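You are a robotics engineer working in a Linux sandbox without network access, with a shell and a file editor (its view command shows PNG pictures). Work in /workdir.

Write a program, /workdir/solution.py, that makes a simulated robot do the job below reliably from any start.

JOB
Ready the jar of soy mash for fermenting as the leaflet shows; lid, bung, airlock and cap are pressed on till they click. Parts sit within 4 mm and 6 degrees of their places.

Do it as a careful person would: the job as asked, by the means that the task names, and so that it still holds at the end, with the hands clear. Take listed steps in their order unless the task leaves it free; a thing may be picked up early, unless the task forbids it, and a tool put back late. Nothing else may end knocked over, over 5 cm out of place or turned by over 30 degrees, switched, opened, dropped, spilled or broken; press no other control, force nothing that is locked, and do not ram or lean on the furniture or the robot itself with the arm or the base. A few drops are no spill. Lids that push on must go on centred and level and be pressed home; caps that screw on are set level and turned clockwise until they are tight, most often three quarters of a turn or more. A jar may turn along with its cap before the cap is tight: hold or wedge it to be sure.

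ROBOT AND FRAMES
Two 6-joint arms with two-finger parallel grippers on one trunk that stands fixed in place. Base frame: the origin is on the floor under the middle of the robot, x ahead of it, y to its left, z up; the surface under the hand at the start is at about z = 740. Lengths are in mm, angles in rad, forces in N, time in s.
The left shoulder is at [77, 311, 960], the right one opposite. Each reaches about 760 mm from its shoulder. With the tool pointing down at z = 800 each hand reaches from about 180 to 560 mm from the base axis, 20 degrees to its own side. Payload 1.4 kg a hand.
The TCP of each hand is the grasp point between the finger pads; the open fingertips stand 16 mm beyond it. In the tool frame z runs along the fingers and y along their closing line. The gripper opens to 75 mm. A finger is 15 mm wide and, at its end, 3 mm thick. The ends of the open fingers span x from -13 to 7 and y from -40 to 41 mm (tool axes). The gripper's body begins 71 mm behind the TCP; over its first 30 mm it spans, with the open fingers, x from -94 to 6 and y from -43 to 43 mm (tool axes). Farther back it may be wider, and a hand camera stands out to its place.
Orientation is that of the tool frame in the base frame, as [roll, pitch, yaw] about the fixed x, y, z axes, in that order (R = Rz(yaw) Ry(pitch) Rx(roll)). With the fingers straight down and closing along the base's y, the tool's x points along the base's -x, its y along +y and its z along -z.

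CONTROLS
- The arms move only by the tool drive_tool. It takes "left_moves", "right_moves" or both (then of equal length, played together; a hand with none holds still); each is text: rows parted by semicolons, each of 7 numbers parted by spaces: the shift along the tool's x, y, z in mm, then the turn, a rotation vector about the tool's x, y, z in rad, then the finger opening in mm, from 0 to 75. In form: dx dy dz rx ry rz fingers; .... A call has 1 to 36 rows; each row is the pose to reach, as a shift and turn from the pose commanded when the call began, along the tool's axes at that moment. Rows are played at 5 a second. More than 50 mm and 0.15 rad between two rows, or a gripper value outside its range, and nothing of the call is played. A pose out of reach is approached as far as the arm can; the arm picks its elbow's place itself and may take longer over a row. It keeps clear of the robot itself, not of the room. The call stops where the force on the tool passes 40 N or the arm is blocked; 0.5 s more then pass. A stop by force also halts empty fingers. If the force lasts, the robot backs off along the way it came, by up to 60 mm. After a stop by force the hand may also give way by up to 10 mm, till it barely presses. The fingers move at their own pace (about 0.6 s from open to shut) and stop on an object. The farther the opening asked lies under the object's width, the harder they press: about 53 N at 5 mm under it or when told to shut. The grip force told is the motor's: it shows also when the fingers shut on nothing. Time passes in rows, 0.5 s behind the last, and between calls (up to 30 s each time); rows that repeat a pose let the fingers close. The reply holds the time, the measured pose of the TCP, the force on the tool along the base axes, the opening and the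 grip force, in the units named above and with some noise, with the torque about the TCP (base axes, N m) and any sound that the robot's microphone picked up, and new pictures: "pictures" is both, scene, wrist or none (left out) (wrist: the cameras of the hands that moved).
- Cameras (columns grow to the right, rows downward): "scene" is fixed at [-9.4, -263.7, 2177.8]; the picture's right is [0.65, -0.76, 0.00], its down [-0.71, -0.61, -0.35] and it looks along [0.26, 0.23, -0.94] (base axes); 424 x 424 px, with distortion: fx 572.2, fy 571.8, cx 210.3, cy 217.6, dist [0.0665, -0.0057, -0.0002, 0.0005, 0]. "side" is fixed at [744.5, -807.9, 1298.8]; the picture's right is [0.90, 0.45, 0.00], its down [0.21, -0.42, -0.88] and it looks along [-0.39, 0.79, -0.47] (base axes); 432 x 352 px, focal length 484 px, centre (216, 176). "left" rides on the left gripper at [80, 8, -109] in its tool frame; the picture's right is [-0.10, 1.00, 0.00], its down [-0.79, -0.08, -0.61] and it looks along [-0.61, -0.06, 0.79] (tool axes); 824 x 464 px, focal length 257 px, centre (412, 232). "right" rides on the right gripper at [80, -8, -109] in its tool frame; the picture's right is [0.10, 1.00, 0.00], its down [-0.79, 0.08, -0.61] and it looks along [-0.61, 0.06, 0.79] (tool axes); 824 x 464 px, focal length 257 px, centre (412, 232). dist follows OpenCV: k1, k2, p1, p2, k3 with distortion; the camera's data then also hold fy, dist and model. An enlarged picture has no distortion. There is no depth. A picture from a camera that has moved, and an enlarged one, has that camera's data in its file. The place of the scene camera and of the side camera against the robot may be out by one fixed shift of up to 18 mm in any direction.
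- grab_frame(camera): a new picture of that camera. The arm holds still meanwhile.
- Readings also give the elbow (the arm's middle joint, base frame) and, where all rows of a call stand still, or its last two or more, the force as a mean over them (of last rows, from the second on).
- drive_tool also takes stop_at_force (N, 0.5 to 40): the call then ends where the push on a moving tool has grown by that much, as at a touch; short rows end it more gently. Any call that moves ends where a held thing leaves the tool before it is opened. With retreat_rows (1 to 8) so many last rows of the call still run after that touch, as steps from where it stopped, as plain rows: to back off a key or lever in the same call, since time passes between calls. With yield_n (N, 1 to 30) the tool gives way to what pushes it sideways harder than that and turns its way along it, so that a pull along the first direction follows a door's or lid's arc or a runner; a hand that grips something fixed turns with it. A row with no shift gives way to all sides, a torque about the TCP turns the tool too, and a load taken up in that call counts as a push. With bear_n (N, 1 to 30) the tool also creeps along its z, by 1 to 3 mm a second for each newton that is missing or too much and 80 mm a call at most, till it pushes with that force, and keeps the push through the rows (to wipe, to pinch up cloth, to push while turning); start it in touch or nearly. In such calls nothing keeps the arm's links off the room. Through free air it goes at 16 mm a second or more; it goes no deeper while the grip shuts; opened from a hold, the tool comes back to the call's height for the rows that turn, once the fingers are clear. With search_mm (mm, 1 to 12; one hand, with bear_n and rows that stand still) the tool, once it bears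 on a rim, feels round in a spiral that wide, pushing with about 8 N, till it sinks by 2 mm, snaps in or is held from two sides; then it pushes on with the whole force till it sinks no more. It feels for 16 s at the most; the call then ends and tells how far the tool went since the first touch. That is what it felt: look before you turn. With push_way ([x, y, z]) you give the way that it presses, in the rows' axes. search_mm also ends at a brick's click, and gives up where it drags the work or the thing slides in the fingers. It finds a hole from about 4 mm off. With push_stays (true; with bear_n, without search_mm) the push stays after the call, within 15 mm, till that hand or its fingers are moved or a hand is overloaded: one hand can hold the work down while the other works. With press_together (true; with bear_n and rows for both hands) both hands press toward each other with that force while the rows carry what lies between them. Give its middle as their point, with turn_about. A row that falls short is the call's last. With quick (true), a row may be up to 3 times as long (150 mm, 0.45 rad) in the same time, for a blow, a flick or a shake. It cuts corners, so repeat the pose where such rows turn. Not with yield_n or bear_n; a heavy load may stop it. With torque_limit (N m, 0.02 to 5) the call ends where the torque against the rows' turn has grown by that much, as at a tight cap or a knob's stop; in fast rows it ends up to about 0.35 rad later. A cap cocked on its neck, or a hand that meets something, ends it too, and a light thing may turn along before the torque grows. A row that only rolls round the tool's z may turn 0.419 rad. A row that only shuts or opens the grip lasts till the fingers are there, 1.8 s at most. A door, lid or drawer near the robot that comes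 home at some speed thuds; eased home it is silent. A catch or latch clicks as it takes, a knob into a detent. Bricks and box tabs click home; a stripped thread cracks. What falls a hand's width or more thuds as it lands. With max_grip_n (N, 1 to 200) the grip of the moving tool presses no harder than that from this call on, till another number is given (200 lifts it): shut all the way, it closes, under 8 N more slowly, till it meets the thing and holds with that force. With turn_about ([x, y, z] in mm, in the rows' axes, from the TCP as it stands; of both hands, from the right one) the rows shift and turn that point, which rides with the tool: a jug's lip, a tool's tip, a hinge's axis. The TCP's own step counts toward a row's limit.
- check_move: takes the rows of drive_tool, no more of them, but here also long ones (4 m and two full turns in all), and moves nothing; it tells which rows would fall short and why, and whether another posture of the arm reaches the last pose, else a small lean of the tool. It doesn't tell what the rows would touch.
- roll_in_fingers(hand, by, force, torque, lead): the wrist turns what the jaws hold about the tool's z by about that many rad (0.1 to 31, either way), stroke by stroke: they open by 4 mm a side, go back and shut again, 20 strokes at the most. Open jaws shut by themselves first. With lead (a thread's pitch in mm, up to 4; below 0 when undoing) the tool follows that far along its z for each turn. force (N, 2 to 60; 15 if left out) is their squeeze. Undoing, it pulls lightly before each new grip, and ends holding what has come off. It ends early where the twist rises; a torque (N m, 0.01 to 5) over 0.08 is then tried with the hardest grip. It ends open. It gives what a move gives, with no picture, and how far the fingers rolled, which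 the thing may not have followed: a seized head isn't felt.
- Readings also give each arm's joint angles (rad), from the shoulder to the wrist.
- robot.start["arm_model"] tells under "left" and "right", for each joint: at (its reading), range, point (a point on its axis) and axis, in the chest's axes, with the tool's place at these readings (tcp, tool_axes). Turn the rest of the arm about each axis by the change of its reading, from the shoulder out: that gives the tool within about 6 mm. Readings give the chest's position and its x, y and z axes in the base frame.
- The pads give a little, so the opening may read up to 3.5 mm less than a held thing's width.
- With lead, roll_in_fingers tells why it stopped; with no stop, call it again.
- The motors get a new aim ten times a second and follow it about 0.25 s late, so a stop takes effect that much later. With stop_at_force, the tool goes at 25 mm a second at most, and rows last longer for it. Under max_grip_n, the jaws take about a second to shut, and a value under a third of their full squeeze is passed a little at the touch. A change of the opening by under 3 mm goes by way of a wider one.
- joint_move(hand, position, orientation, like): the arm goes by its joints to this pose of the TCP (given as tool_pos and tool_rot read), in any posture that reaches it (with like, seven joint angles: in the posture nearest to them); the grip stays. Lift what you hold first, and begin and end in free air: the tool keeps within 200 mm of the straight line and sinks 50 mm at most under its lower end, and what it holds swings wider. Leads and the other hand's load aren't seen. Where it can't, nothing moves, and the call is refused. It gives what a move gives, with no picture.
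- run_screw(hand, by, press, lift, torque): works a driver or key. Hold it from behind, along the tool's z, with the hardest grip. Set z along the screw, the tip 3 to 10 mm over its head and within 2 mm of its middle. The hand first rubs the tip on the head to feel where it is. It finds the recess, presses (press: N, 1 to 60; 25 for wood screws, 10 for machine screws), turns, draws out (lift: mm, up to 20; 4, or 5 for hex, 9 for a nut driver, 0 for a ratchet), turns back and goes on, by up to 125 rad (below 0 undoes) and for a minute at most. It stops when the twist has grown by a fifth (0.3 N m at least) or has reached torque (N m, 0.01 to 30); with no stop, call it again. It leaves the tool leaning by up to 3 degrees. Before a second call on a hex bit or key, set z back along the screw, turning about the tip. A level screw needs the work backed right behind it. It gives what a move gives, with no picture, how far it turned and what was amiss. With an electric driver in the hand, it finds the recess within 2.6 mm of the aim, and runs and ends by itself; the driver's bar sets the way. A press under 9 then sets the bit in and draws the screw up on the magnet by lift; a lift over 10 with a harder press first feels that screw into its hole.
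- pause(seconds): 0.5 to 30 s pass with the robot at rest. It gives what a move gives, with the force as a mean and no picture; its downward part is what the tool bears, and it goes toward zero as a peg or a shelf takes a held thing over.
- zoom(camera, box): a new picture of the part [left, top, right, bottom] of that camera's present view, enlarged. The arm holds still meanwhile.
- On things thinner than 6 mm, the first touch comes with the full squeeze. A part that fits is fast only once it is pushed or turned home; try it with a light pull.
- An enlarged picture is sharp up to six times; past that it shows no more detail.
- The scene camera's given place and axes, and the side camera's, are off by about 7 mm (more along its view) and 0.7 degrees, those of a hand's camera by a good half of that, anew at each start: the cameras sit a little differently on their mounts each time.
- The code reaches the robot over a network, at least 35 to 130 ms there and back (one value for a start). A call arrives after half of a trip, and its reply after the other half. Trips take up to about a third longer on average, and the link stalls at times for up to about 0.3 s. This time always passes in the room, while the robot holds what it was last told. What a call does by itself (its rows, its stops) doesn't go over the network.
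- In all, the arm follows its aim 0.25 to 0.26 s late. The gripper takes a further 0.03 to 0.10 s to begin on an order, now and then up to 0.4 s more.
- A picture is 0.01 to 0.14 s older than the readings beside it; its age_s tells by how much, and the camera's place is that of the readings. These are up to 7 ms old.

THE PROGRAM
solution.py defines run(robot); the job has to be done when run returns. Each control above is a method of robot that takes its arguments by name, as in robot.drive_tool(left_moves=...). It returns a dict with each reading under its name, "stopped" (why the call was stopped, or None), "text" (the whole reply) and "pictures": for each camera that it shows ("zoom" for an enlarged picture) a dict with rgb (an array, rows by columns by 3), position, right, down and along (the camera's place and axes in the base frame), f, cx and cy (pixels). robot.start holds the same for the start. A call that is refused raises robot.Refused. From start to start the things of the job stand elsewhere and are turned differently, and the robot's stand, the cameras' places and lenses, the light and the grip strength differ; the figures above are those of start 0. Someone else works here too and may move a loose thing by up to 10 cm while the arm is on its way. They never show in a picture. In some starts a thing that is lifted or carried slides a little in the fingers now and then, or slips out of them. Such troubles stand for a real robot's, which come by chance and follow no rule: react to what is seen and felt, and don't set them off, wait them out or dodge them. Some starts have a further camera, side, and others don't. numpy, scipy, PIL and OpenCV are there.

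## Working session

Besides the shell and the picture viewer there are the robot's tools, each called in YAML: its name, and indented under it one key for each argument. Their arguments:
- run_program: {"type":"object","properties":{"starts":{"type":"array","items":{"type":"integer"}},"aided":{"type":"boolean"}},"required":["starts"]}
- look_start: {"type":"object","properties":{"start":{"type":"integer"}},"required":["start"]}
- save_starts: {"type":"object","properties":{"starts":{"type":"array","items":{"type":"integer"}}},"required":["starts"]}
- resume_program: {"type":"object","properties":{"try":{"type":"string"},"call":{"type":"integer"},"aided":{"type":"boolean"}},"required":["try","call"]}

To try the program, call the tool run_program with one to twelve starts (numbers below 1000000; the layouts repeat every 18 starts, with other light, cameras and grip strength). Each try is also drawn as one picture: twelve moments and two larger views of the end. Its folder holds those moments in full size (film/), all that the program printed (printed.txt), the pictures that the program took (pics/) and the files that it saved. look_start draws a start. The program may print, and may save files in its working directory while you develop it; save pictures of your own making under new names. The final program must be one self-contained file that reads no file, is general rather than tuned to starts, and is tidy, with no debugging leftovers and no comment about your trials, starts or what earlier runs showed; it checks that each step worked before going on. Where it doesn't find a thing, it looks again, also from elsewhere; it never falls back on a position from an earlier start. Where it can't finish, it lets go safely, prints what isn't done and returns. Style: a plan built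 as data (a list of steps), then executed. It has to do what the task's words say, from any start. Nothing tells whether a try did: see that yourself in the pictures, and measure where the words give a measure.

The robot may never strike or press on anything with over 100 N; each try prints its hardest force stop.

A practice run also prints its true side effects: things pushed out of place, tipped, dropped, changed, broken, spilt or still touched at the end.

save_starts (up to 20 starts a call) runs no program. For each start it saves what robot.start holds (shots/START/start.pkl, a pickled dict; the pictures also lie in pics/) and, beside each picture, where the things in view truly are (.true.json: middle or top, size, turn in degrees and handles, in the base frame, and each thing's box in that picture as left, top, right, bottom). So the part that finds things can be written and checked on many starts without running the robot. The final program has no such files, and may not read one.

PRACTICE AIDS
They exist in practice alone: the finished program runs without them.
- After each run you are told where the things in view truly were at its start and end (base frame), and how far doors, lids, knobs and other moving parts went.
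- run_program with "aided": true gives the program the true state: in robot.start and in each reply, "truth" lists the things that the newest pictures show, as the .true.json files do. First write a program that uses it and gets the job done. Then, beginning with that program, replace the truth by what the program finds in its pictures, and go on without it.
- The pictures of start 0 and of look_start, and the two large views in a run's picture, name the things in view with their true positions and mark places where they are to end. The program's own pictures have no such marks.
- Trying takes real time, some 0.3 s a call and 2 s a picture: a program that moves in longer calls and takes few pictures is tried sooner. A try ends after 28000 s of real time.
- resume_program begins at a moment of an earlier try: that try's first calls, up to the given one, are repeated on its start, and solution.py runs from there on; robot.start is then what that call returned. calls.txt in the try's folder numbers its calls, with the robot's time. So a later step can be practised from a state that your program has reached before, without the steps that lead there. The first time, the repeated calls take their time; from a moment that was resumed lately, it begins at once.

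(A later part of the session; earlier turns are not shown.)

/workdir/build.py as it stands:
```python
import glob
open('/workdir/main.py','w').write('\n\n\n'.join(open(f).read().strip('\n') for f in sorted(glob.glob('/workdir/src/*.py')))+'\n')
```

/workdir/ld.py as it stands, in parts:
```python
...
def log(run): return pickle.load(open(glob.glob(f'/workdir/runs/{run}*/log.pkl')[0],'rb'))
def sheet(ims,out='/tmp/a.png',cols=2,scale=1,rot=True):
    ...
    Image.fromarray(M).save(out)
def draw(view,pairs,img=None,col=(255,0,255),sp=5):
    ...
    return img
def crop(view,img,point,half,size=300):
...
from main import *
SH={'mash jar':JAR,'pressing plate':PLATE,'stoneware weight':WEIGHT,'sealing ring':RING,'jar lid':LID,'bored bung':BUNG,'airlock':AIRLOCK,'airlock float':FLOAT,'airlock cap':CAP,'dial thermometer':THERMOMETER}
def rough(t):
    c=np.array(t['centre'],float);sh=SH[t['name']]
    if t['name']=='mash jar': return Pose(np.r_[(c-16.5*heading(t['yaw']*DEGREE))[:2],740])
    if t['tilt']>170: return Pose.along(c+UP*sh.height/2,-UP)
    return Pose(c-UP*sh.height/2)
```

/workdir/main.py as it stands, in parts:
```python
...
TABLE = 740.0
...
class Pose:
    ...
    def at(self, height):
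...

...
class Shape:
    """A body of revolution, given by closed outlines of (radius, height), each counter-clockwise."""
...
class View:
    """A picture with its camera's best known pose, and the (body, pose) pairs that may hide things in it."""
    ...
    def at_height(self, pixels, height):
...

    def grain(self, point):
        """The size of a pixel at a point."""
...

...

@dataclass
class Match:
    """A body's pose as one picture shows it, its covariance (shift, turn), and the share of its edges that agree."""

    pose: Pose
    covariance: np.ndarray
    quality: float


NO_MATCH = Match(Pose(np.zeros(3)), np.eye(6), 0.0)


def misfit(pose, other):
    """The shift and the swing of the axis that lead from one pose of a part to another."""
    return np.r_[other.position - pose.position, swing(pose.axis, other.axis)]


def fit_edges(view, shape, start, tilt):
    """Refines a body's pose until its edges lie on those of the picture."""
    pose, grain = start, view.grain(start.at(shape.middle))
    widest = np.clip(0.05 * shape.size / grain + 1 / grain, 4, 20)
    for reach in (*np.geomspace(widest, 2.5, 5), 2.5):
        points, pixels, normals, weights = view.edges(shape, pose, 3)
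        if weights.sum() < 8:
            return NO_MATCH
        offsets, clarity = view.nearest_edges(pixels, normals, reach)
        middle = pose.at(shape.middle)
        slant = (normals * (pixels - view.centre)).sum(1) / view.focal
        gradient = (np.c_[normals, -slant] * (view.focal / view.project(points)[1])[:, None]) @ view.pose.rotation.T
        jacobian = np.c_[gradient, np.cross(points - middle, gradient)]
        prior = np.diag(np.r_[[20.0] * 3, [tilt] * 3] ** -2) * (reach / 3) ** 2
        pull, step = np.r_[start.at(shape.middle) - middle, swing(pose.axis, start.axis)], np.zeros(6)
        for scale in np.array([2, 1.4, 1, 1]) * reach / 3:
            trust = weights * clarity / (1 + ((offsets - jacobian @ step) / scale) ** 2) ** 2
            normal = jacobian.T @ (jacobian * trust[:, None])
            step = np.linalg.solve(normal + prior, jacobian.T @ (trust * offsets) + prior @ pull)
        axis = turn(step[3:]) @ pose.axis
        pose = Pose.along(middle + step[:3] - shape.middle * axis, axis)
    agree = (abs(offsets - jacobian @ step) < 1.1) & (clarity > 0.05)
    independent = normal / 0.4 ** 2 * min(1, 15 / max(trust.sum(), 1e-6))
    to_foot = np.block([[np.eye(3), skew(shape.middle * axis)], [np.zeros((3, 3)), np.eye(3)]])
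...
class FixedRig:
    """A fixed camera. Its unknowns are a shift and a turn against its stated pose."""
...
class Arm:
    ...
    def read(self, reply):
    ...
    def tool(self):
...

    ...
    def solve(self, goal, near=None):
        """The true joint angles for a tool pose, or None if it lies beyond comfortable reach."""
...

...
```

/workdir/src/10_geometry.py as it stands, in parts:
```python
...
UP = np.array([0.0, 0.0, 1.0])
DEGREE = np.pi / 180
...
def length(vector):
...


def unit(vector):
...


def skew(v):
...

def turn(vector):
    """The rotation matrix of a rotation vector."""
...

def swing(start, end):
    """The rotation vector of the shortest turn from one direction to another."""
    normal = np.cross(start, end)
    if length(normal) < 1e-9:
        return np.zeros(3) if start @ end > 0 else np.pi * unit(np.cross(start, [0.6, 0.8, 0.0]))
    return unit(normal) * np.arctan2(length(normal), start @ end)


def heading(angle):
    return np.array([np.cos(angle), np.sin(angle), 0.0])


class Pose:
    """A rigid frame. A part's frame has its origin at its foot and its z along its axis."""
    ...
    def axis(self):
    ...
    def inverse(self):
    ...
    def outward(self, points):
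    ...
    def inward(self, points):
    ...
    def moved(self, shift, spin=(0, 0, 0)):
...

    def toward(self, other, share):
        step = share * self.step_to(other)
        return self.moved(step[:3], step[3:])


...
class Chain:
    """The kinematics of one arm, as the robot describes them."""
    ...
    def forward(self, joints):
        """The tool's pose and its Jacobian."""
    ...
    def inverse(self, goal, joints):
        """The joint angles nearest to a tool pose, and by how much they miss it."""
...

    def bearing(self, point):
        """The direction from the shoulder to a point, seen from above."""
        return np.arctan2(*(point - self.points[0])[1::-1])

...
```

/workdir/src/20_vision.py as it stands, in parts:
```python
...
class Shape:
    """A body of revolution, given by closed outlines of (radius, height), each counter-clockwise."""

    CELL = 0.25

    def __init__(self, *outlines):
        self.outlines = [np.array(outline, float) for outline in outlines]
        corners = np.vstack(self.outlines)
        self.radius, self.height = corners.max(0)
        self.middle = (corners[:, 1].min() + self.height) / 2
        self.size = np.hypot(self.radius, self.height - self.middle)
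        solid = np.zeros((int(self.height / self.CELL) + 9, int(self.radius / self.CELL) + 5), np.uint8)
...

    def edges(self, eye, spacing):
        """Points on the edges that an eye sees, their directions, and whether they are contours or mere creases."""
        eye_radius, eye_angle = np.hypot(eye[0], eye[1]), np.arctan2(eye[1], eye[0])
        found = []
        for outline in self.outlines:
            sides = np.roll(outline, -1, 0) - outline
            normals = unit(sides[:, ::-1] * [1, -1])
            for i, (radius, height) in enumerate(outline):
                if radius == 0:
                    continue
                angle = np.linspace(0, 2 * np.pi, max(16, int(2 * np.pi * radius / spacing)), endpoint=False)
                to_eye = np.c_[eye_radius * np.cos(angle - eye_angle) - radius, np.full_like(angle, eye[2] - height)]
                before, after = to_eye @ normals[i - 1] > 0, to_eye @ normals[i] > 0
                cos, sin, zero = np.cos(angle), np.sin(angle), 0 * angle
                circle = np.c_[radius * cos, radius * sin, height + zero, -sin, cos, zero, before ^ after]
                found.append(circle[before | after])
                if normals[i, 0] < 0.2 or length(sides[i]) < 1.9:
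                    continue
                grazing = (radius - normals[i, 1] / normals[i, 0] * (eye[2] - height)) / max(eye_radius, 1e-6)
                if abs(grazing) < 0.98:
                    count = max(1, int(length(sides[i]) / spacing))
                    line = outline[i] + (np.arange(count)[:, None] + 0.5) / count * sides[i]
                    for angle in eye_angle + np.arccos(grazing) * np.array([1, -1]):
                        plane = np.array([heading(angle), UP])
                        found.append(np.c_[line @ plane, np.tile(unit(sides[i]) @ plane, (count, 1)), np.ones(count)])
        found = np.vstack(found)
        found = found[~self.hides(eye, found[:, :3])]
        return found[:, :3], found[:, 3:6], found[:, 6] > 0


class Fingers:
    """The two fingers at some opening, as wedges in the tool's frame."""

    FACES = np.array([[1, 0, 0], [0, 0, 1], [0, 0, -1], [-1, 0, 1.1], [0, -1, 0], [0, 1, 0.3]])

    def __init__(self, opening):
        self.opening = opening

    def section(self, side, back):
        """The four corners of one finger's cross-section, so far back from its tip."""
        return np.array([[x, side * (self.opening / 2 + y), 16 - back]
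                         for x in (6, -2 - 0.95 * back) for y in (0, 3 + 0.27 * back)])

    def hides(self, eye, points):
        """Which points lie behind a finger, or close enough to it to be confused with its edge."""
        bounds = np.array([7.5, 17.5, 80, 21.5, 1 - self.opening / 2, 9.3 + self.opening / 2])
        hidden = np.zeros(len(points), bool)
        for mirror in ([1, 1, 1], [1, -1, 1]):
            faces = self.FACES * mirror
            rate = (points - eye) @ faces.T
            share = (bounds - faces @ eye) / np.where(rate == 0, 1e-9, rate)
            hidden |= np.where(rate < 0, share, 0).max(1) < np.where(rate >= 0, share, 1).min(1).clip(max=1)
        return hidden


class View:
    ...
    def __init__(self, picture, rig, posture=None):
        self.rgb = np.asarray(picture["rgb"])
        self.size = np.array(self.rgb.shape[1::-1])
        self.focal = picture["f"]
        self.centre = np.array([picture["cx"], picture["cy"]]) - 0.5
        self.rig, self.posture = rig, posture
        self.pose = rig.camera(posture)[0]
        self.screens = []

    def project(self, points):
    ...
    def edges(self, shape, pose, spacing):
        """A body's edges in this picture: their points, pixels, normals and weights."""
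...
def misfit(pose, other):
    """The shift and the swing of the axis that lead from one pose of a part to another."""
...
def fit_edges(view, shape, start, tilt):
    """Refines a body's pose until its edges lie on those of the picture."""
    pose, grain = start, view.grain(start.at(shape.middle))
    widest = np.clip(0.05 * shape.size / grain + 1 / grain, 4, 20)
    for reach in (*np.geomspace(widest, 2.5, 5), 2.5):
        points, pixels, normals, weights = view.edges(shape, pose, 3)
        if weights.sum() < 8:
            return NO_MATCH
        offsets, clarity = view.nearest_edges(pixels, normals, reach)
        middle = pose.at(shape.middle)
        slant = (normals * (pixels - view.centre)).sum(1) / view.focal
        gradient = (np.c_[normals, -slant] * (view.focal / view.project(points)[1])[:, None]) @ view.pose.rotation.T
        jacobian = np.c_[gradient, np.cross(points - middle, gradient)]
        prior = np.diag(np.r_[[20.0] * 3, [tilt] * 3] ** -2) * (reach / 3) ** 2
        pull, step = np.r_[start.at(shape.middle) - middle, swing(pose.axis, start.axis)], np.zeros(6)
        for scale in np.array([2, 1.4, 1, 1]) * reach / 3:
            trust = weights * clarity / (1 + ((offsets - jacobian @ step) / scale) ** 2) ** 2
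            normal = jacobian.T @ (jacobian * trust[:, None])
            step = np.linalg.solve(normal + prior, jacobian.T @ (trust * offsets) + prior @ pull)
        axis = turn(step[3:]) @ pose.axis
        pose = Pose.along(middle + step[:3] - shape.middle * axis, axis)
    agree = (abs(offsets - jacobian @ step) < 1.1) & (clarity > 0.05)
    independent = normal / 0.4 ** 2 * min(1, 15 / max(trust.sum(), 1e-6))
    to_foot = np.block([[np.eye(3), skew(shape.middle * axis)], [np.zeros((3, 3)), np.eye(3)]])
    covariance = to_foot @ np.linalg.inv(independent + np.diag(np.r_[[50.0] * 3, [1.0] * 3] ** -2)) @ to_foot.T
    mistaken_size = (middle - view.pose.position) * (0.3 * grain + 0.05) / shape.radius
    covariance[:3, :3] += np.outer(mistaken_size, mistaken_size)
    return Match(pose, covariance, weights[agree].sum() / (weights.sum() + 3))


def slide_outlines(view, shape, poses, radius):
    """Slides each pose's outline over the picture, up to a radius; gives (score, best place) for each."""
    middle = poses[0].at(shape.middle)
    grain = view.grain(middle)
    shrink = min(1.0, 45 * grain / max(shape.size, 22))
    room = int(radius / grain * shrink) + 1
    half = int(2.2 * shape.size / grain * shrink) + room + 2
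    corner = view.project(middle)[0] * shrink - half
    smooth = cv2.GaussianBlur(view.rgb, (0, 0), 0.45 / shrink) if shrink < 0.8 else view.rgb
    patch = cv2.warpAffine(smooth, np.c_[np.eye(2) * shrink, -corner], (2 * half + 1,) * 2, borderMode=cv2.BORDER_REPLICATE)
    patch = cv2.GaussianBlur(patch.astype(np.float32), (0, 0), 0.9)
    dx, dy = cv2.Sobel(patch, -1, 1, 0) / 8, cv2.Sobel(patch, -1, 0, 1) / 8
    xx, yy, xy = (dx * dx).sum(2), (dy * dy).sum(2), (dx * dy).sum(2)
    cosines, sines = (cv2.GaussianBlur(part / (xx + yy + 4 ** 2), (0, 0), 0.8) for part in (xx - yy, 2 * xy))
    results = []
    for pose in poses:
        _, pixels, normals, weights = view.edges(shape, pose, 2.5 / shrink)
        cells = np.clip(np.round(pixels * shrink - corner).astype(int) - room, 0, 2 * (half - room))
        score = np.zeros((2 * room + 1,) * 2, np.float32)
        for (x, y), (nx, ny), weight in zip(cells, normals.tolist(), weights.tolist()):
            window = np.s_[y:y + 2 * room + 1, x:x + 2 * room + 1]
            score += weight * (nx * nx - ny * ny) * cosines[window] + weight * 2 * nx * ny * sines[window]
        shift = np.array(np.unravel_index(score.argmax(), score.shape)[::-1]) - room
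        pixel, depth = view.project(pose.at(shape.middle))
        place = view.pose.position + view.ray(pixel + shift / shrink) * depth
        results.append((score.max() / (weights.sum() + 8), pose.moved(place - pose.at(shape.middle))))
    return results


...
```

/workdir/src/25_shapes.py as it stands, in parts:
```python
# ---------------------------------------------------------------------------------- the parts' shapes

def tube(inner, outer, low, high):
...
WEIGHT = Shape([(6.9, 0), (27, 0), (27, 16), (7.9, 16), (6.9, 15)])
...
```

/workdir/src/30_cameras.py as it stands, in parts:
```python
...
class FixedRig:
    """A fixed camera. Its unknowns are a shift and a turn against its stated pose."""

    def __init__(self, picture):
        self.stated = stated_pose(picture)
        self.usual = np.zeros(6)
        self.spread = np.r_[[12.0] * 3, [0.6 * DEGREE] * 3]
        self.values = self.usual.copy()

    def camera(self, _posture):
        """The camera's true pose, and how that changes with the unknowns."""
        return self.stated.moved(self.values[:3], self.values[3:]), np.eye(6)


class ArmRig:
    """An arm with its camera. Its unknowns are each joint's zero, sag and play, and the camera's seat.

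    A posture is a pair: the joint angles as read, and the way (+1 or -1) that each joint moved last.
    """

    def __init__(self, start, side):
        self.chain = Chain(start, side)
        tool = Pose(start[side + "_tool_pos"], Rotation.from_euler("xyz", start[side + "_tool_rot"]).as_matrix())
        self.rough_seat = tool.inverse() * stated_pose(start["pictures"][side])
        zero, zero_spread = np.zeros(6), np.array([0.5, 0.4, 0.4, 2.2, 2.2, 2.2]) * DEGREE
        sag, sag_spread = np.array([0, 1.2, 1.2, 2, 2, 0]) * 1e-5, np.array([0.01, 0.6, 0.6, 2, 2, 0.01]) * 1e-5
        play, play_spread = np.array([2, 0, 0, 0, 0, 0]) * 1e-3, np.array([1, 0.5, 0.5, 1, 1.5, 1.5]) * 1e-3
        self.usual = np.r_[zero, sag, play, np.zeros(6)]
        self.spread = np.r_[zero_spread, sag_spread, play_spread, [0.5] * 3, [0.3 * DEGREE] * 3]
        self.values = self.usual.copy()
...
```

```bash
cd /workdir; python3 - <<'E'
s=open('src/10_geometry.py').read()
s=s.replace('''def swing(start, end):
    """The rotation vector of the shortest turn from one direction to another."""
    normal = np.cross(start, end)
''','''def angle_about(axis, start, end):
    return np.arctan2(axis @ skew(start) @ end, start @ end - (start @ axis) * (end @ axis))


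def swing(start, end):
    """The rotation vector of the shortest turn from one direction to another."""
    normal = skew(start) @ end
''')
a=s.index('    def bearing(self, point):')
s=s[:a]+'''    def solve(self, goal):
        """The joint angles for a tool pose with the elbow up, in closed form; None if it is out of reach."""
        (waist, hinge, _, _, yaw, roll), points = self.axes, self.points
        wrist = points[5] + roll * ((points[4] - points[5]) @ roll)
        target = goal.outward(self.tool.inward(wrist)) - points[0]
        swivel = angle_about(waist, wrist - points[0], target)
        back = turn(-swivel * waist)
        rotation = back @ goal.rotation @ self.tool.rotation.T
        pointing = rotation @ roll
        across = unit(skew(hinge) @ pointing) * np.sign(yaw @ skew(hinge) @ roll)
        pitch = angle_about(hinge, yaw, across)
        pitched = turn(pitch * hinge)
        upper, fore = points[2] - points[1], points[3] - points[2]
        span = back @ target + points[0] - pitched @ (wrist - points[3]) - points[1]
        cosine = (span @ span - upper @ upper - fore @ fore) / (2 * length(upper) * length(fore))
        if abs(cosine) > 1:
            return None
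        elbow = np.arccos(cosine) - angle_about(hinge, upper, fore)
        shoulder = angle_about(hinge, upper + turn(elbow * hinge) @ fore, span)
        joints = self.rest + [swivel, shoulder, elbow, pitch - shoulder - elbow,
                              angle_about(across, pitched @ roll, pointing), angle_about(pointing, across, rotation @ yaw)]
        return (joints + np.pi) % (2 * np.pi) - np.pi

    def spare(self, joints):
        """How far each joint is from its limits; the elbow must stay somewhat bent."""
        return np.minimum(joints - self.limits[0] - [0, 0, 0.45, 0, 0, 0], self.limits[1] - joints)
'''
s=s.replace('''    def toward(self, other, share):''','''    def carried(self, start, end):
        """This pose, moved along with a part that goes from one pose to another without spinning."""
        rotation = turn(swing(start.axis, end.axis))
        return Pose(end.position + rotation @ (self.position - start.position), rotation @ self.rotation)

    def toward(self, other, share):''')
open('src/10_geometry.py','w').write(s)

s=open('src/20_vision.py').read()
a=s.index('    CELL = 0.25');b=s.index('    def edges(self, eye, spacing):')
s=s[:a]+'''    CELL, AROUND = 0.25, 30

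    def __init__(self, *outlines):
        self.outlines = [np.array(outline, float) for outline in outlines]
        self.corners = np.vstack(self.outlines)
        self.radius, self.height = self.corners.max(0)
        self.middle = (self.corners[:, 1].min() + self.height) / 2
        self.size = np.hypot(self.radius, self.height - self.middle)
        empty = np.ones((np.array([self.height + 2 * self.AROUND, self.radius + self.AROUND]) / self.CELL).astype(int), np.uint8)
        for outline in self.outlines:
            cv2.fillPoly(empty, [np.round((outline + [0, self.AROUND]) / self.CELL * 16).astype(np.int32)], 0, shift=4)
        outside, inside = (cv2.distanceTransform(mask, cv2.DIST_L2, 5) for mask in (empty, 1 - empty))
        self.distances = (outside - inside + 1 - empty) * self.CELL
        rows, columns = np.nonzero(1 - empty)
        chosen = np.searchsorted(np.cumsum(columns), np.linspace(0.01, 0.99, 70) * columns.sum())
        self.filling = (columns[chosen, None] * self.CELL * heading(np.arange(70) * 2.4)
                        + (rows[chosen, None] * self.CELL - self.AROUND) * UP)
        self.skin = np.vstack([radius * heading(np.arange(16) * np.pi / 8) + height * UP for radius, height in self.corners])

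    def distance(self, points):
        """How far points in the body's frame lie outside it; right up to AROUND."""
        column = np.minimum(np.hypot(points[..., 0], points[..., 1]) / self.CELL + 0.5, self.distances.shape[1] - 1)
        row = np.clip((points[..., 2] + self.AROUND) / self.CELL + 0.5, 0, self.distances.shape[0] - 1)
        return self.distances[row.astype(int), column.astype(int)]

    def lowest(self, pose):
        """The body's lowest point."""
        downhill = unit(pose.axis[2] * pose.axis - UP)
        points = pose.position + self.corners @ np.array([downhill, pose.axis])
        return points[points[:, 2].argmin()]

    def hides(self, eye, points):
        """Which points this body hides from an eye; all in the body's frame."""
        way, to_middle = unit(eye - points), self.middle * UP - points
        nearest = (to_middle * way).sum(1)
        near = (length(to_middle - way * nearest[:, None]) < self.size) & (nearest > -self.size)
        first = np.maximum(nearest[near] - self.size, 0.8)
        along = first[:, None] + (nearest[near] + self.size - first)[:, None] * np.linspace(0, 1, 70) ** 1.6
        near[near] = (self.distance(points[near, None] + way[near, None] * along[..., None]) < -0.1).any(1)
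        return near

'''+s[b:]
s=s.replace('''class Fingers:''','''class Box:
    """A block about its frame's origin."""

    def __init__(self, *sides):
        self.half = np.array(sides) / 2
        self.size = length(self.half)

    def distance(self, points):
        beyond = abs(points) - self.half
        return length(np.maximum(beyond, 0)) + np.minimum(beyond.max(-1), 0)


class Fingers:''')
s=s.replace('''        self.pose = rig.camera(posture)[0]
        self.screens = []
''','''        self.values, self.spread = np.zeros(6), rig.UNSTEADINESS
        self.pose = rig.camera(posture)[0]
        self.screens = []
''')
s=s.replace("(0.3 * grain + 0.05) / shape.radius","(0.4 * grain + 0.1) / shape.radius")
s=s.replace('''def slide_outlines(view, shape, poses, radius):
    """Slides each pose's outline over the picture, up to a radius; gives (score, best place) for each."""''','''def slide_outlines(view, shape, poses, radius, likeness=None):
    """Slides each pose's outline over the picture, up to a radius; gives (score, best place) for each.

    A likeness map, if given, tells for each pixel how well its colour suits the body.
    """''')
s=s.replace('''    patch = cv2.warpAffine(smooth, np.c_[np.eye(2) * shrink, -corner], (2 * half + 1,) * 2, borderMode=cv2.BORDER_REPLICATE)
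    patch = cv2.GaussianBlur(patch.astype(np.float32), (0, 0), 0.9)
''','''
    def cut(picture):
        return cv2.warpAffine(picture, np.c_[np.eye(2) * shrink, -corner], (2 * half + 1,) * 2, borderMode=cv2.BORDER_REPLICATE)

    def windows(pixels):
        cells = np.clip(np.round(pixels * shrink - corner).astype(int) - room, 0, 2 * (half - room))
        return [np.s_[y:y + 2 * room + 1, x:x + 2 * room + 1] for x, y in cells]

    patch = cv2.GaussianBlur(cut(smooth).astype(np.float32), (0, 0), 0.9)
    suits = None if likeness is None else cut(likeness)
''')
a=s.index("        cells = np.clip(np.round(pixels * shrink - corner).astype(int) - room, 0, 2 * (half - room))\n        score");b=s.index("        shift = np.array(np.unravel_index")
s=s[:a]+'''        score = np.zeros((2 * room + 1,) * 2, np.float32)
        for window, (nx, ny), weight in zip(windows(pixels), normals.tolist(), weights.tolist()):
            score += weight * (nx * nx - ny * ny) * cosines[window] + weight * 2 * nx * ny * sines[window]
        if suits is not None:
            score *= np.mean([suits[window] for window in windows(view.project(pose.outward(shape.filling))[0])], 0)
'''+s[b:]
open('src/20_vision.py','w').write(s)
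s=open('src/10_geometry.py').read()
s=s.replace("    return np.array([np.cos(angle), np.sin(angle), 0.0])","    return np.stack([np.cos(angle), np.sin(angle), 0.0 * angle], -1)")
open('src/10_geometry.py','w').write(s)
s=open('src/30_cameras.py').read()
s=s.replace('''against its stated pose."""
''','''against its stated pose."""

    UNSTEADINESS = np.r_[[0.3] * 3, [0.02 * DEGREE] * 3]
''').replace('''each joint moved last.
    """
''','''each joint moved last.
    """

    UNSTEADINESS = np.r_[[0.7] * 3, [0.25 * DEGREE] * 3]
''')
open('src/30_cameras.py','w').write(s)
E
cat > src/35_world.py <<'E'
class Landmark:
    """A body at rest, with what was believed of its pose before any picture measured it."""

    def __init__(self, pose, sideways=20.0, height=5.0, tilt=0.3):
        self.pose = self.belief = pose
        self.spread = np.array([sideways, sideways, height, tilt, tilt, tilt])


class Calibration:
    """Estimates the rigs' unknowns, each picture's own error and the landmarks' poses from all sightings."""

    def __init__(self, rigs):
        self.rigs, self.landmarks, self.sightings = rigs, [], {}
        self.adjust()

    @staticmethod
    def sensitivity(camera, effect, landmark):
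        """How a landmark's pose before a camera changes with the rig's, the picture's and its own unknowns."""
        lever = np.eye(6)
        lever[:3, 3:] = -skew(landmark.pose.position - camera.position)
        return np.hstack([-lever @ effect, -lever, np.eye(6)])

    def uncertainty(self, view, landmark):
        """The covariance of a landmark's pose as the camera of a view would see it."""
        owners = view.rig, view, landmark
        covariance = np.diag(np.concatenate([owner.spread for owner in owners]) ** 2)
        known = np.concatenate([[owner in self.slots] * len(owner.spread) for owner in owners])
        columns = np.concatenate([self.slots[owner] for owner in owners if owner in self.slots])
        covariance[np.ix_(known, known)] = self.covariance[np.ix_(columns, columns)]
        jacobian = self.sensitivity(*view.rig.camera(view.posture), landmark)
        return jacobian @ covariance @ jacobian.T

    def surprise(self, view, landmark, match):
        """The squared distance of a match from a landmark, in standard deviations."""
        error = misfit(landmark.pose, match.pose)
        return error @ np.linalg.solve(self.uncertainty(view, landmark) + match.covariance, error)

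    def add(self, view, landmark, match):
        if landmark not in self.landmarks:
            self.landmarks.append(landmark)
        to_camera = np.kron(np.eye(2), view.pose.rotation.T)
        whitening = np.linalg.inv(np.linalg.cholesky(to_camera @ match.covariance @ to_camera.T))
        self.sightings.setdefault(view, []).append((landmark, view.pose.inverse() * match.pose, whitening))

    def adjust(self):
        """Three Gauss-Newton steps, the later ones distrusting sightings that do not fit."""
        owners = [*self.rigs, *self.sightings, *self.landmarks]
        ends = np.cumsum([len(owner.spread) for owner in owners])
        self.slots = {owner: np.arange(end - len(owner.spread), end) for owner, end in zip(owners, ends)}
        spread = np.concatenate([owner.spread for owner in owners])
        for leniency in (1e4, 50.0, 20.0):
            pull = ([rig.usual - rig.values for rig in self.rigs] + [-view.values for view in self.sightings]
                    + [misfit(mark.pose, mark.belief) for mark in self.landmarks])
            normal, gradient = np.eye(len(spread)), np.concatenate(pull) / spread
            for view, sightings in self.sightings.items():
                camera, effect = view.rig.camera(view.posture)
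                camera = camera.moved(view.values[:3], view.values[3:])
                to_camera = np.kron(np.eye(2), camera.rotation.T)
                for landmark, seen, whitening in sightings:
                    columns = np.concatenate([self.slots[owner] for owner in (view.rig, view, landmark)])
                    error = whitening @ to_camera @ misfit(landmark.pose, camera * seen)
                    jacobian = whitening @ to_camera @ self.sensitivity(camera, effect, landmark) * spread[columns]
                    trust = 1 / (1 + error @ error / leniency)
                    normal[np.ix_(columns, columns)] += trust * jacobian.T @ jacobian
                    gradient[columns] += trust * jacobian.T @ error
            step = np.linalg.solve(normal, gradient) * spread
            for owner in [*self.rigs, *self.sightings]:
                owner.values = owner.values + step[self.slots[owner]]
            for landmark in self.landmarks:
                landmark.pose = landmark.pose.moved(*step[self.slots[landmark]].reshape(2, 3))
        self.covariance = np.linalg.inv(normal) * np.outer(spread, spread)
        for view in self.sightings:
            view.pose = view.rig.camera(view.posture)[0].moved(view.values[:3], view.values[3:])
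E
python3 build.py; python3 - <<'E'
from ld import *
st=log('019_start100')['start'];rng=np.random.default_rng(0)
for side in('left','right'):
  c=Chain(st,side);E=[];t0=time.time()
  for i in range(300):
    q=rng.uniform([-1,-.3,.6,-1.2,.4,-2],[1,1.3,2.6,1.4,2.7,2]);T=c.forward(q)[0];s=c.solve(T)
    E.append(abs(s-q).max() if s is not None else 9)
  print(np.percentile(E,[50,90,95,100]),time.time()-t0)
  for q3 in(.04,.24,.45,.6,1,2,3):
    q=np.array([0,.5,q3,0,1.57,0]);T,J=c.forward(q);print(q3,J[2,1:4],end=' | ')
E
```

```text
[0.   0.   0.   3.14] 0.20262694358825684
0.04 [-362.26 -235.74 -161.25] | 0.24 [-441.89 -315.38 -194.48] | 0.45 [-511.93 -385.41 -221.01] | 0.6 [-551.74 -425.22 -234.07] | 1 [-609.46 -482.95 -242.76] | 2 [-429.82 -303.3  -108.55] | 3 [ 28.68 155.2  125.47] | [0. 0. 0. 0.] 0.2195134162902832
0.04 [-362.44 -235.88 -161.34] | 0.24 [-442.06 -315.5  -194.57] | 0.45 [-512.08 -385.52 -221.09] | 0.6 [-551.87 -425.31 -234.14] | 1 [-609.54 -482.98 -242.81] | 2 [-429.75 -303.19 -108.51] | 3 [ 28.79 155.35 125.56] | 
```

```bash
cd /workdir; python3 - <<'E'
s=open('src/25_shapes.py').read()
s=s[:s.index('JAR = ')].replace("the parts' shapes","the things and the plan")+'''@dataclass
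class Colour:
    """A colour against the table's: the logarithms of red to green, blue to green and brightness."""

    mean: tuple
    spread: tuple

    def likeness(self, tints):
        return (1 / (1 + (((tints - np.float32(self.mean)) / np.float32(self.spread)) ** 2).sum(-1) ** 2))


@dataclass
class Site:
    """Where the fingers take a part: at a height on its axis, or so far aside of it; and how wide it is there."""

    height: float
    width: float
    aside: float = 0.0


@dataclass(eq=False)
class Thing:
    """A thing on the table; rests lists the tilts, in degrees, at which it can lie there."""

    name: str
    shape: Shape
    colour: Colour
    sites: tuple = ()
    rests: tuple = (0,)
    clear: bool = False


@dataclass
class Step:
    """Puts a part on the axis of its base. The heights are those of the part's foot over the base's foot."""

    part: Thing
    base: Thing
    entry: float  # where it could first touch
    seat: float  # where it is home
    slide: float = 0.0  # how far above its seat it may be let go
    clicks: bool = False


CLOTH = Colour((0, 0, -0.05), (0.06, 0.06, 0.6))
WOOD = Colour((0.21, -0.17, 0.15), (0.12, 0.09, 0.4))
WHITE = Colour((0.14, 0.08, 0.3), (0.09, 0.09, 0.35))
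BROWN = Colour((0.5, -0.35, -0.6), (0.3, 0.25, 0.5))
GREY = Colour((0.155, 0.025, -0.03), (0.07, 0.06, 0.3))

JAR = Thing("jar", Shape(tube(53.2, 54, 63, 73), tube(0, 49.7, 4.5, 67.5)), Colour((0.38, -0.13, -0.4), (0.3, 0.25, 0.5)))
GLASS = Shape([(0, 0), (54, 0), (54, 100.5), (46.5, 100.5), (46.5, 120), (43, 120), (43, 67.5), (0, 67.5)])
SLEEVE = Thing("sleeve", Shape(tube(2.8, 8, 10, 75.5)), Colour((0.1, 0.05, 0.1), (0.15, 0.12, 0.6)))
SLEEVE_OFFSET = 79.2
LOW_POST = Thing("low post", Shape(tube(5, 12, 0, 20)), BROWN)
HIGH_POST = Thing("high post", Shape(tube(3, 10, 0, 40)), BROWN)
PLATE = Thing("pressing plate", Shape([(0, 0), (39.5, 0), (41.5, 2), (41.5, 5), (6, 5), (6, 46), (5, 47), (0, 47)]),
              WHITE, (Site(39, 12),))
WEIGHTS = [Thing(name, Shape([(6.9, 0), (27, 0), (27, 16), (7.9, 16), (6.9, 15)]), GREY, (Site(15, 54),))
           for name in ("first weight", "second weight")]
RING = Thing("sealing ring", Shape([(49, 0), (53.8, 0), (53.8, 9), (48, 9), (48, 1)]),
             Colour((0.75, -0.53, -0.4), (0.3, 0.22, 0.5)), (Site(11.5, 6, 51), Site(11.5, 6, -51)))
LID = Thing("lid", Shape([(10.3, 10), (47.5, 10), (47.5, 0), (52.5, 0), (52.5, 14), (25, 14), (25, 30), (11.1, 30), (10.3, 29.2)]),
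            WHITE, (Site(25, 50),))
BUNG = Thing("bung", Shape([(4.9, 0), (9.2, 0), (10, 0.8), (10, 11), (15, 11), (15, 22), (5.5, 22), (4.9, 21.4)]),
             Colour((0.14, 0.08, -1.4), (0.15, 0.15, 0.7)), (Site(21.5, 30), Site(17, 30)), (0, 90, 180))
AIRLOCK = Thing("airlock", Shape([(0, 0), (3.35, 0), (4.55, 1.2), (4.55, 20.6), (17, 20.6), (17, 66), (14, 66), (14, 24), (0, 24)]),
                Colour((0.07, 0.09, -0.08), (0.09, 0.07, 0.35)), (Site(50, 34), Site(42, 34)), (0, 90, 180), clear=True)
FLOAT = Thing("float", Shape([(0, 0), (11, 0), (11, 27), (10, 28), (0, 28)]),
              Colour((-0.55, -0.4, -0.1), (0.38, 0.25, 0.6)), (Site(25, 22), Site(17, 22)), (0, 90))
CAP = Thing("cap", Shape([(0, 10), (17.5, 10), (17.5, 0), (21, 0), (21, 13), (20, 14), (0, 14)]),
            Colour((1.15, -0.08, -0.9), (0.55, 0.25, 0.7)), (Site(11.5, 42), Site(7, 42)), (0, 90, 180))
THERMOMETER = Thing("thermometer", Shape([(0, 0), (1, 0), (2.5, 3.5), (2.5, 54), (15, 54), (16, 55), (16, 66.2), (15, 67.2), (0, 67.2)]),
                    Colour((0.14, 0.05, -0.1), (0.09, 0.1, 0.9)), (Site(60.5, 32), Site(40, 5), Site(28, 5)), (90, 180))

PLAN = [
    Step(PLATE, JAR, entry=120, seat=67.5, slide=6),
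    Step(WEIGHTS[0], PLATE, entry=47, seat=5, slide=28),
    Step(WEIGHTS[1], PLATE, entry=47, seat=21, slide=16),
    Step(RING, JAR, entry=120, seat=100.5, slide=19),
    Step(LID, JAR, entry=120, seat=110, clicks=True),
    Step(BUNG, LID, entry=30, seat=19, clicks=True),
    Step(AIRLOCK, BUNG, entry=22, seat=1.4, clicks=True),
    Step(FLOAT, AIRLOCK, entry=66, seat=26, slide=30),
    Step(CAP, AIRLOCK, entry=66, seat=56, clicks=True),
    Step(THERMOMETER, SLEEVE, entry=75.5, seat=21.5, slide=36),
]
'''
open('src/25_shapes.py','w').write(s)
E
cat > src/40_survey.py <<'E'
# ---------------------------------------------------------------------------------- the table from above

WORK_AREA = np.array([[170, -640], [780, -640], [780, 580], [300, 580]], float)
BOARD_TOP = TABLE + 10


def take_overview(robot, rig):
    """One sharp picture of the work area, pieced together from enlargements by the scene camera."""
    frame = View(robot.start["pictures"]["scene"], rig)
    corners = np.vstack([np.c_[WORK_AREA, np.full(4, TABLE + height)] for height in (0, 80)])
    outline = cv2.convexHull(np.clip(frame.project(corners)[0], 0, frame.size).astype(np.float32))
    low, high = outline.min((0, 1)), outline.max((0, 1))
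    scale = frame.grain(corners.mean(0)) / 0.8
    tile = frame.size / scale
    counts = np.maximum(np.ceil((high - low - 0.06 * tile) / (0.94 * tile)).astype(int), 1)
    centre = (frame.centre + 0.5 - low) * scale
    mosaic = np.zeros((*((high - low) * scale).astype(int)[::-1], 3), np.uint8)
    for cell in itertools.product(*map(range, counts)):
        middle = (low + high) / 2 + (cell - (counts - 1) / 2) * 0.94 * tile
        first = np.clip(middle - tile / 2, 0, frame.size - tile)
        square = (first + np.array([[0, 0], [1, 0], [1, 1], [0, 1]]) * tile).astype(np.float32)
        if cv2.intersectConvexConvex(outline, square)[0] < 0.03 * tile.prod():
            continue
        piece = robot.zoom(camera="scene", box=[round(float(v)) for v in (*first, *(first + tile))])["pictures"]["zoom"]
        seen = frame.rgb[int(first[1]):int(first[1] + tile[1]), int(first[0]):int(first[0] + tile[0])]
        shrunk = cv2.resize(piece["rgb"], seen.shape[1::-1], interpolation=cv2.INTER_AREA)
        gain = 0.8 * np.median((seen + 1.0) / (shrunk + 1.0), (0, 1))
        ratio = frame.focal * scale / piece["f"]
        shift = centre - 0.5 - ratio * (np.array([piece["cx"], piece["cy"]]) - 0.5)
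        cv2.warpAffine(cv2.transform(piece["rgb"], np.diag(gain)), np.c_[np.eye(2) * ratio, shift], mosaic.shape[1::-1],
                       mosaic, cv2.INTER_CUBIC, cv2.BORDER_TRANSPARENT)
    return View({"rgb": mosaic, "f": frame.focal * scale, "cx": centre[0], "cy": centre[1]}, rig)


def resting(shape, place, axis, floor):
    """The pose of a body with its middle over a place and its lowest point at a height."""
    pose = Pose.along(place - shape.middle * axis, axis)
    return pose.moved(UP * (floor - shape.lowest(pose)[2]))


def rest_axes(tilts, count=12):
    """The directions that a thing's axis can have at these tilts."""
    return [heading(side) * np.sin(tilt * DEGREE) + UP * np.cos(tilt * DEGREE)
            for tilt in tilts for side in np.linspace(0, 2 * np.pi, count if tilt % 180 else 1, endpoint=False)]


def largest_patches(mask, least):
    """The pixels of each connected patch that has at least so many, largest first."""
    _, labels, stats, _ = cv2.connectedComponentsWithStats(mask.astype(np.uint8))
    order = 1 + np.argsort(-stats[1:, cv2.CC_STAT_AREA])
    return [np.argwhere(labels == label)[:, ::-1] for label in order if stats[label, cv2.CC_STAT_AREA] >= least]


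class Survey:
    """Searches an overview for things by colour and outline. What is found is struck from the search."""

    def __init__(self, view):
        self.view = view
        logs = np.log(cv2.GaussianBlur(view.rgb, (0, 0), 1).astype(np.float32) + 5)
        self.tints = np.dstack([logs[..., 0] - logs[..., 1], logs[..., 2] - logs[..., 1], logs[..., 1]])
        self.free = np.zeros(view.rgb.shape[:2], np.float32)
        self.paint(view.project(np.c_[WORK_AREA, np.full(4, TABLE)])[0], 1)
        self.grain = view.grain(np.r_[WORK_AREA.mean(0), TABLE])
        samples = self.tints[::8, ::8][self.free[::8, ::8] > 0]
        cloth = np.percentile(samples, [25, 50, 50], axis=0).diagonal()
        for _ in range(12):
            cloth = np.average(samples, 0, np.exp(-0.5 * length((samples - cloth) / [0.05, 0.05, 0.4]) ** 2))
        self.tints -= cloth
        self.ground = np.maximum(CLOTH.likeness(self.tints), WOOD.likeness(self.tints))

    def paint(self, pixels, value):
        cv2.fillConvexPoly(self.free, cv2.convexHull(np.round(pixels).astype(np.int32)), value)

    def strike(self, shape, pose):
        """Takes the place of a body from the search; a ring leaves its middle free."""
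        pixels = self.view.project(pose.outward(shape.skin))[0].reshape(-1, 16, 2)
        for i in range(16):
            self.paint(pixels[:, [i - 1, i]].reshape(-1, 2), 0)

    def boards(self):
        """The wooden boards, as (box, pose) pairs."""
        wood = (WOOD.likeness(self.tints) * self.free > 0.4).astype(np.uint8)
        wood = cv2.morphologyEx(wood, cv2.MORPH_OPEN, np.ones((int(14 / self.grain),) * 2, np.uint8))
        wood = cv2.morphologyEx(wood, cv2.MORPH_CLOSE, np.ones((int(14 / self.grain),) * 2, np.uint8))
        boards = []
        for pixels in largest_patches(wood, 20000 / self.grain ** 2):
            middle, sides, angle = cv2.minAreaRect(self.view.at_height(pixels, BOARD_TOP)[:, :2].astype(np.float32))
            if min(sides) > 120 and middle[0] < 680:
                boards.append((Box(*sides, 20), Pose([*middle, TABLE], turn(angle * DEGREE * UP))))
        return boards

    def leaflet(self):
        """The leaflet that leans back behind the jar, as a list of at most one (box, pose) pair."""
        paper = (WHITE.likeness(self.tints) * self.free > 0.4).astype(np.uint8)
        paper = cv2.morphologyEx(paper, cv2.MORPH_CLOSE, np.ones((5, 5), np.uint8))
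        paper = cv2.morphologyEx(paper, cv2.MORPH_OPEN, np.ones((7, 7), np.uint8))
        for pixels in largest_patches(paper, 8000 / self.grain ** 2):
            points = self.view.at_height(pixels, TABLE)
            front = np.percentile(points[:, 0], 1)
            if front > 520 and np.ptp(points[:, 1]) > 200:
                self.paint(pixels, 0)
                across = points[points[:, 0] < front + 40, 1]
                foot = Pose([front, (across.min() + across.max()) / 2, TABLE], turn([0, 15 * DEGREE, 0]))
                return [(Box(10, np.ptp(across), 280), foot * Pose([5, 0, 140]))]
        return []

    def likely_places(self, shape, likeness, count):
        """The pixels around which most of a colour lies, in a patch of a body's size with bare ground about it."""
        def blur(picture, reach):
            return cv2.GaussianBlur(cv2.resize(picture, None, fx=0.25, fy=0.25, interpolation=cv2.INTER_AREA),
                                    (0, 0), reach / self.grain / 4)

        score = blur(likeness, 0.75 * shape.radius) * blur(self.ground, 1.5 * shape.size) ** 2
        peaks = np.argwhere((score == cv2.dilate(score, np.ones((7, 7), np.uint8))) & (score > 0.002))
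        return 4 * peaks[np.argsort(-score[tuple(peaks.T)])[:count], ::-1] + 1.5

    def best_match(self, shape, likeness, ranked):
        """Refines the most promising poses, and keeps the one whose edges and colour agree best."""
        best, most = NO_MATCH, 0.25
        for _, pose in sorted(ranked, key=lambda result: -result[0])[:5]:
            match = fit_edges(self.view, shape, pose, 0.2)
            pixels = np.clip(self.view.project(match.pose.outward(shape.filling))[0], 0, self.view.size - 1).astype(int)
            merit = match.quality * likeness[pixels[:, 1], pixels[:, 0]].mean() ** 0.5
            if merit > most and match.quality > 0.45:
                best, most = match, merit
        return best

    def search(self, shape, colour, tilts, floor=TABLE + 5):
        """Finds a body that rests at one of the tilts; with no colour given, any but the ground's will do."""
        likeness = self.free * (colour.likeness(self.tints) if colour else 1 - self.ground)
        ranked = []
        for pixel in self.likely_places(shape, likeness, 5):
            place = self.view.at_height(pixel, floor + min(shape.middle, 1.2 * shape.radius))
            poses = [resting(shape, place, axis, floor) for axis in rest_axes(tilts, 16)]
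            ranked += slide_outlines(self.view, shape, poses, 0.8 * shape.size, likeness)
        return self.best_match(shape, likeness, ranked)

    def search_sleeve(self, jar):
        """Finds the sleeve on its circle round the jar."""
        likeness = SLEEVE.colour.likeness(self.tints) * np.maximum(self.free, 0.5)
        self.view.screens = [(JAR.shape, jar)]
        poses = [Pose(jar.position + SLEEVE_OFFSET * heading(side)) for side in np.arange(60) * 6 * DEGREE]
        ranked = [slide_outlines(self.view, SLEEVE.shape, [pose], 4, likeness)[0] for pose in poses]
        match = self.best_match(SLEEVE.shape, likeness, ranked)
        self.view.screens = []
        return match
E
python3 - <<'E'
s=open('/workdir/ld.py').read()
s=s.replace("SH={'mash jar':JAR,'pressing plate':PLATE,'stoneware weight':WEIGHT,","TH={'mash jar':JAR,'pressing plate':PLATE,'stoneware weight':WEIGHTS[0],").replace("def rough(t):","SH={k:v.shape for k,v in TH.items()}\ndef rough(t):")
open('/workdir/ld.py','w').write(s)
E
python3 build.py; cat > t9.py <<'E'
from ld import *
R=sys.argv[1:] or ['019_start100','019_start104']+[f'020_start{s}' for s in(108,110,112,114,115,120,125)];ims=[]
N={v.name:k for k,v in TH.items()};N['second weight']='stoneware weight'
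for run in R:
  d=log(run);st=d['start'];v=View(d['over'],FixedRig(st['pictures']['scene']));t0=time.time();S=Survey(v);img=v.rgb.copy();out=[]
  B=S.boards();print(run,[(b.half[:2]*2,p.position[:2]) for b,p in B])
  for th in [JAR,LID,PLATE,SLEEVE,'leaf',RING,*WEIGHTS,CAP,FLOAT,BUNG,HIGH_POST,LOW_POST,AIRLOCK,THERMOMETER]:
    if th=='leaf': print('   leaf',[(b.half*2,(p*Pose([0,0,-140])).position) for b,p in S.leaflet()]);continue
    m=S.search_sleeve(jar) if th is SLEEVE else S.search(th.shape,th.colour,th.rests)
    if m is NO_MATCH: out.append(th.name+' MISSING');ims.append(np.zeros((100,100,3),np.uint8));continue
    mid=m.pose.at(th.shape.middle);px=v.project(mid)[0]
    if th is JAR: jar=Pose(v.at_height(px,740+th.shape.middle)-UP*th.shape.middle);S.strike(GLASS,jar);m0=m
    S.strike(th.shape,m.pose);draw(v,[(th.shape,m.pose)],img);ims.append(crop(v,img,mid,th.shape.size*1.3,100))
    T=[t for t in st['truth'] if t['name']==N.get(th.name,'mash jar' if th is SLEEVE else '')]
    def where(t): return rough(t).at(th.shape.middle)+(79.2*heading(t['yaw']*DEGREE) if th is SLEEVE else 0) if th in(JAR,SLEEVE) else np.array(t['centre'])
    e=min([(length(v.at_height(px,where(t)[2])-where(t)),abs(m.pose.tilt/DEGREE-t['tilt'])) for t in T]+[(99,0)]) if T else (0,0)
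    out.append('%s %.2f'%(th.name[-6:],m.quality)+(' E%.0f'%e[0] if e[0]>14 else '')+(' T%.0f'%e[1] if e[1]>4 else ''))
  print('   ',', '.join(out),'%.1fs'%(time.time()-t0))
sheet(ims,cols=14,rot=False)
E
python3 t9.py
```

```text
019_start100 [(array([279.77, 190.63]), array([476.18, 290.59])), (array([190.88, 279.95]), array([ 457.89, -205.8 ]))]
   leaf [(array([ 10.  , 436.77, 280.  ]), array([636.66,  71.73, 738.71]))]
    jar 0.76, lid 0.92,  plate 0.82, sleeve 0.83, g ring 0.98, weight 0.90, weight 0.85, cap 0.84 T4, float 0.75, bung 0.94, h post 0.94, w post 0.94, irlock 0.95, ometer 0.85 7.4s
019_start104 [(array([282.04, 190.9 ]), array([544.72, 299.2 ])), (array([281.76, 190.81]), array([ 539.43, -203.55]))]
   leaf [(array([ 10.  , 446.41, 280.  ]), array([717.21,  94.35, 738.71]))]
    jar 0.53, lid 0.95,  plate 0.91 E15, sleeve 0.91, g ring 0.97, weight 0.90 E14, weight 0.88, cap 0.85, float 0.80, bung 0.93, h post 0.93, w post 0.91, irlock 0.73, ometer 0.79 7.6s
020_start108 [(array([192.2 , 282.77]), array([ 473.01, -200.97]))]
   leaf [(array([ 10.  , 443.02, 280.  ]), array([643.86,  63.76, 738.71]))]
    jar 0.78 E15, lid 0.93,  plate 0.85 E22, sleeve 0.70, g ring 0.94 E18, weight 0.90 E22, weight 0.88 E19, cap 0.85, float 0.85, bung 0.91 E14, h post 0.94, w post 0.94, irlock 0.91, ometer 0.62 T4 8.2s
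020_start110 [(array([191.09, 280.4 ]), array([478.44, 299.36])), (array([190.39, 278.77]), array([ 479.58, -198.3 ]))]
   leaf [(array([ 10.  , 433.32, 280.  ]), array([641.24, 108.26, 738.71]))]
    jar 0.74, lid 0.89,  plate 0.89, sleeve 0.89, g ring 0.98, weight 0.83, weight 0.84, cap 0.90, float 0.90, bung 0.94, h post 0.93, w post 0.94, irlock 0.92, ometer 0.60 T9 8.3s
020_start112 [(array([189.06, 231.66]), array([ 535.8 , -334.97]))]
   leaf [(array([ 10.  , 441.64, 280.  ]), array([722.93, -87.04, 738.71]))]
    jar 0.70, lid 0.94,  plate 0.80, sleeve 0.78, g ring 0.96, weight 0.91, weight 0.89, cap 0.80, float 0.80, bung 0.89, h post 0.92, w post 0.82, irlock 0.90, ometer 0.66 E99 8.8s
020_start114 [(array([190.54, 280.09]), array([473.13, 234.79])), (array([190.8 , 281.77]), array([ 476.3 , -265.33]))]
   leaf [(array([ 10.  , 376.66, 280.  ]), array([664.24, -49.88, 738.71]))]
    jar 0.78, lid 0.83,  plate 0.91, sleeve 0.74, g ring 0.94 T5, weight 0.78, weight 0.78, cap 0.62 T143, float 0.87, bung 0.81, h post 0.93, w post 0.92, irlock 0.87, ometer 0.66 9.4s
020_start115 [(array([282.17, 191.  ]), array([525.74, 299.35])), (array([278.77, 189.88]), array([ 523.39, -199.78]))]
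   leaf [(array([ 10., 433., 280.]), array([696.84,  78.55, 738.71]))]
    jar 0.71, lid 0.91,  plate 0.87, sleeve 0.81, g ring 0.98, weight 0.84, weight 0.78, cap 0.89, float 0.88 T113, bung 0.94, h post 0.94, w post 0.93, irlock 0.92, ometer 0.69 9.0s
020_start120 [(array([192.75, 283.94]), array([ 500.59, -271.9 ])), (array([281.27, 192.17]), array([482.77, 225.5 ]))]
   leaf [(array([ 10.  , 455.64, 280.  ]), array([658.24, -43.44, 738.71]))]
    jar 0.81 E15, lid 0.93 E21,  plate 0.86, sleeve 0.90 E15, g ring 0.98, weight 0.92, weight 0.91, cap 0.82 E18 T9, float 0.84 E20, bung 0.80 E21, h post 0.81, w post 0.83, irlock 0.89 E19, ometer 0.72 E18 T15 8.7s
020_start125 [(array([191.79, 280.86]), array([476.89, 283.38])), (array([192.87, 284.35]), array([ 481.6 , -220.68]))]
   leaf [(array([ 10.  , 438.58, 280.  ]), array([648.02,  66.95, 738.71]))]
    jar 0.73, lid 0.88,  plate 0.87, sleeve 0.85, g ring 0.98, weight 0.85, weight 0.82, cap 0.86, float 0.81, bung 0.94, h post 0.94, w post 0.90, irlock 0.91 E15, thermometer MISSING 10.8s
```

View /tmp/a.png

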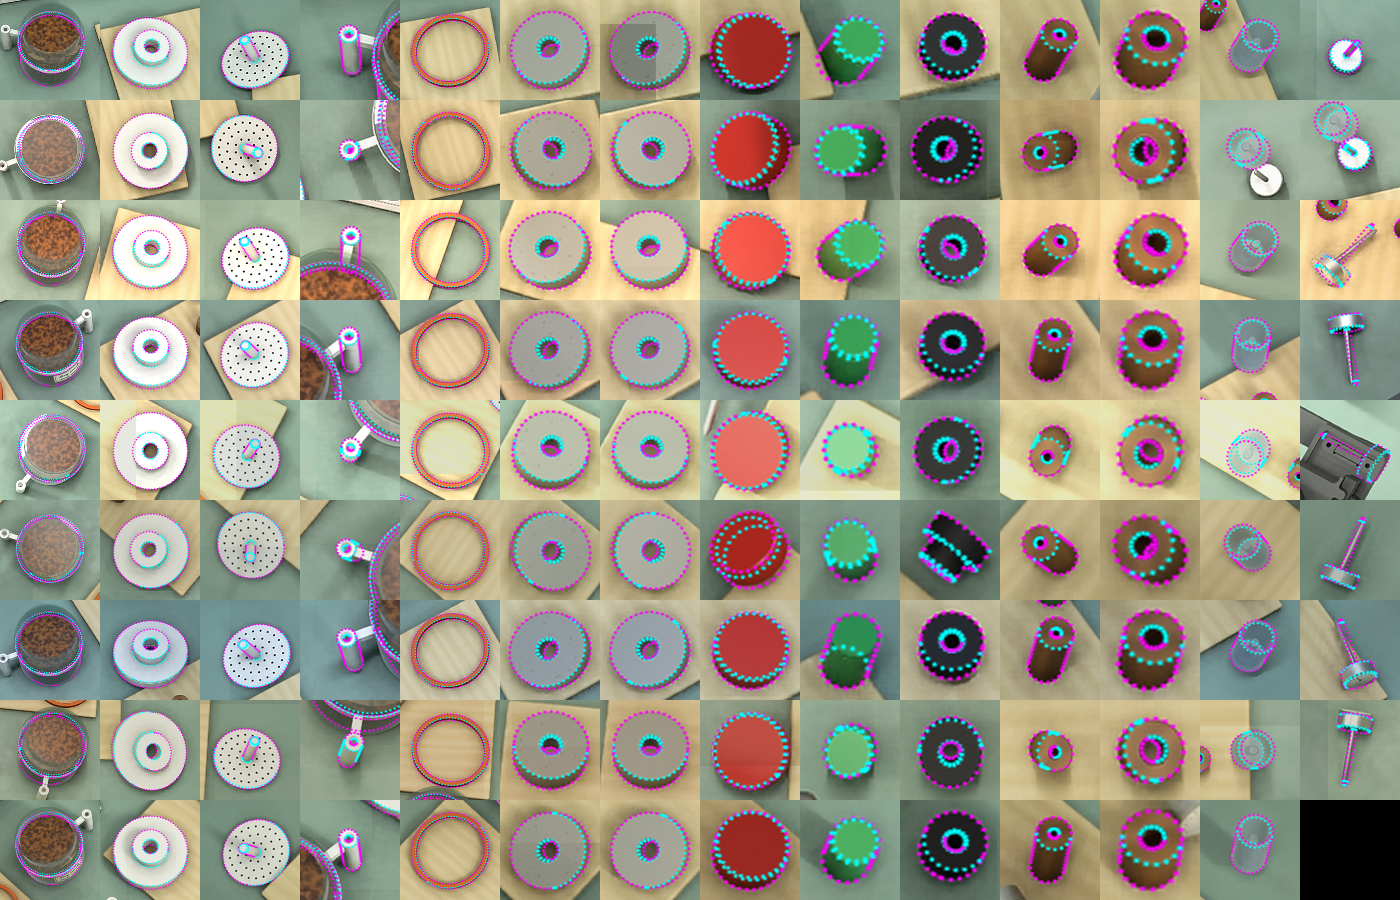

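```bash
cd /workdir; python3 - <<'E'
from ld import *
ims=[];i2=[];i3=[]
for run in [f'020_start{s}' for s in(108,110,112,114,115,120,125)]:
  d=log(run);st=d['start'];v=View(d['over'],FixedRig(st['pictures']['scene']));S=Survey(v)
  t=[t for t in st['truth'] if 'therm' in t['name']][0];ims.append(crop(v,v.rgb,t['centre'],62,220))
  i2.append(crop(v,(np.dstack([THERMOMETER.colour.likeness(S.tints),CLOTH.likeness(S.tints),WOOD.likeness(S.tints)])*255).astype(np.uint8),t['centre'],62,220))
  i3.append(crop(v,(np.dstack([THERMOMETER.colour.likeness(S.tints),CLOTH.likeness(S.tints),WOOD.likeness(S.tints)])*255).astype(np.uint8),[480,0,740],480,220))
sheet(ims+i2+i3,'/tmp/b.png',cols=7,rot=False)
E
```

```text
(no output)
```

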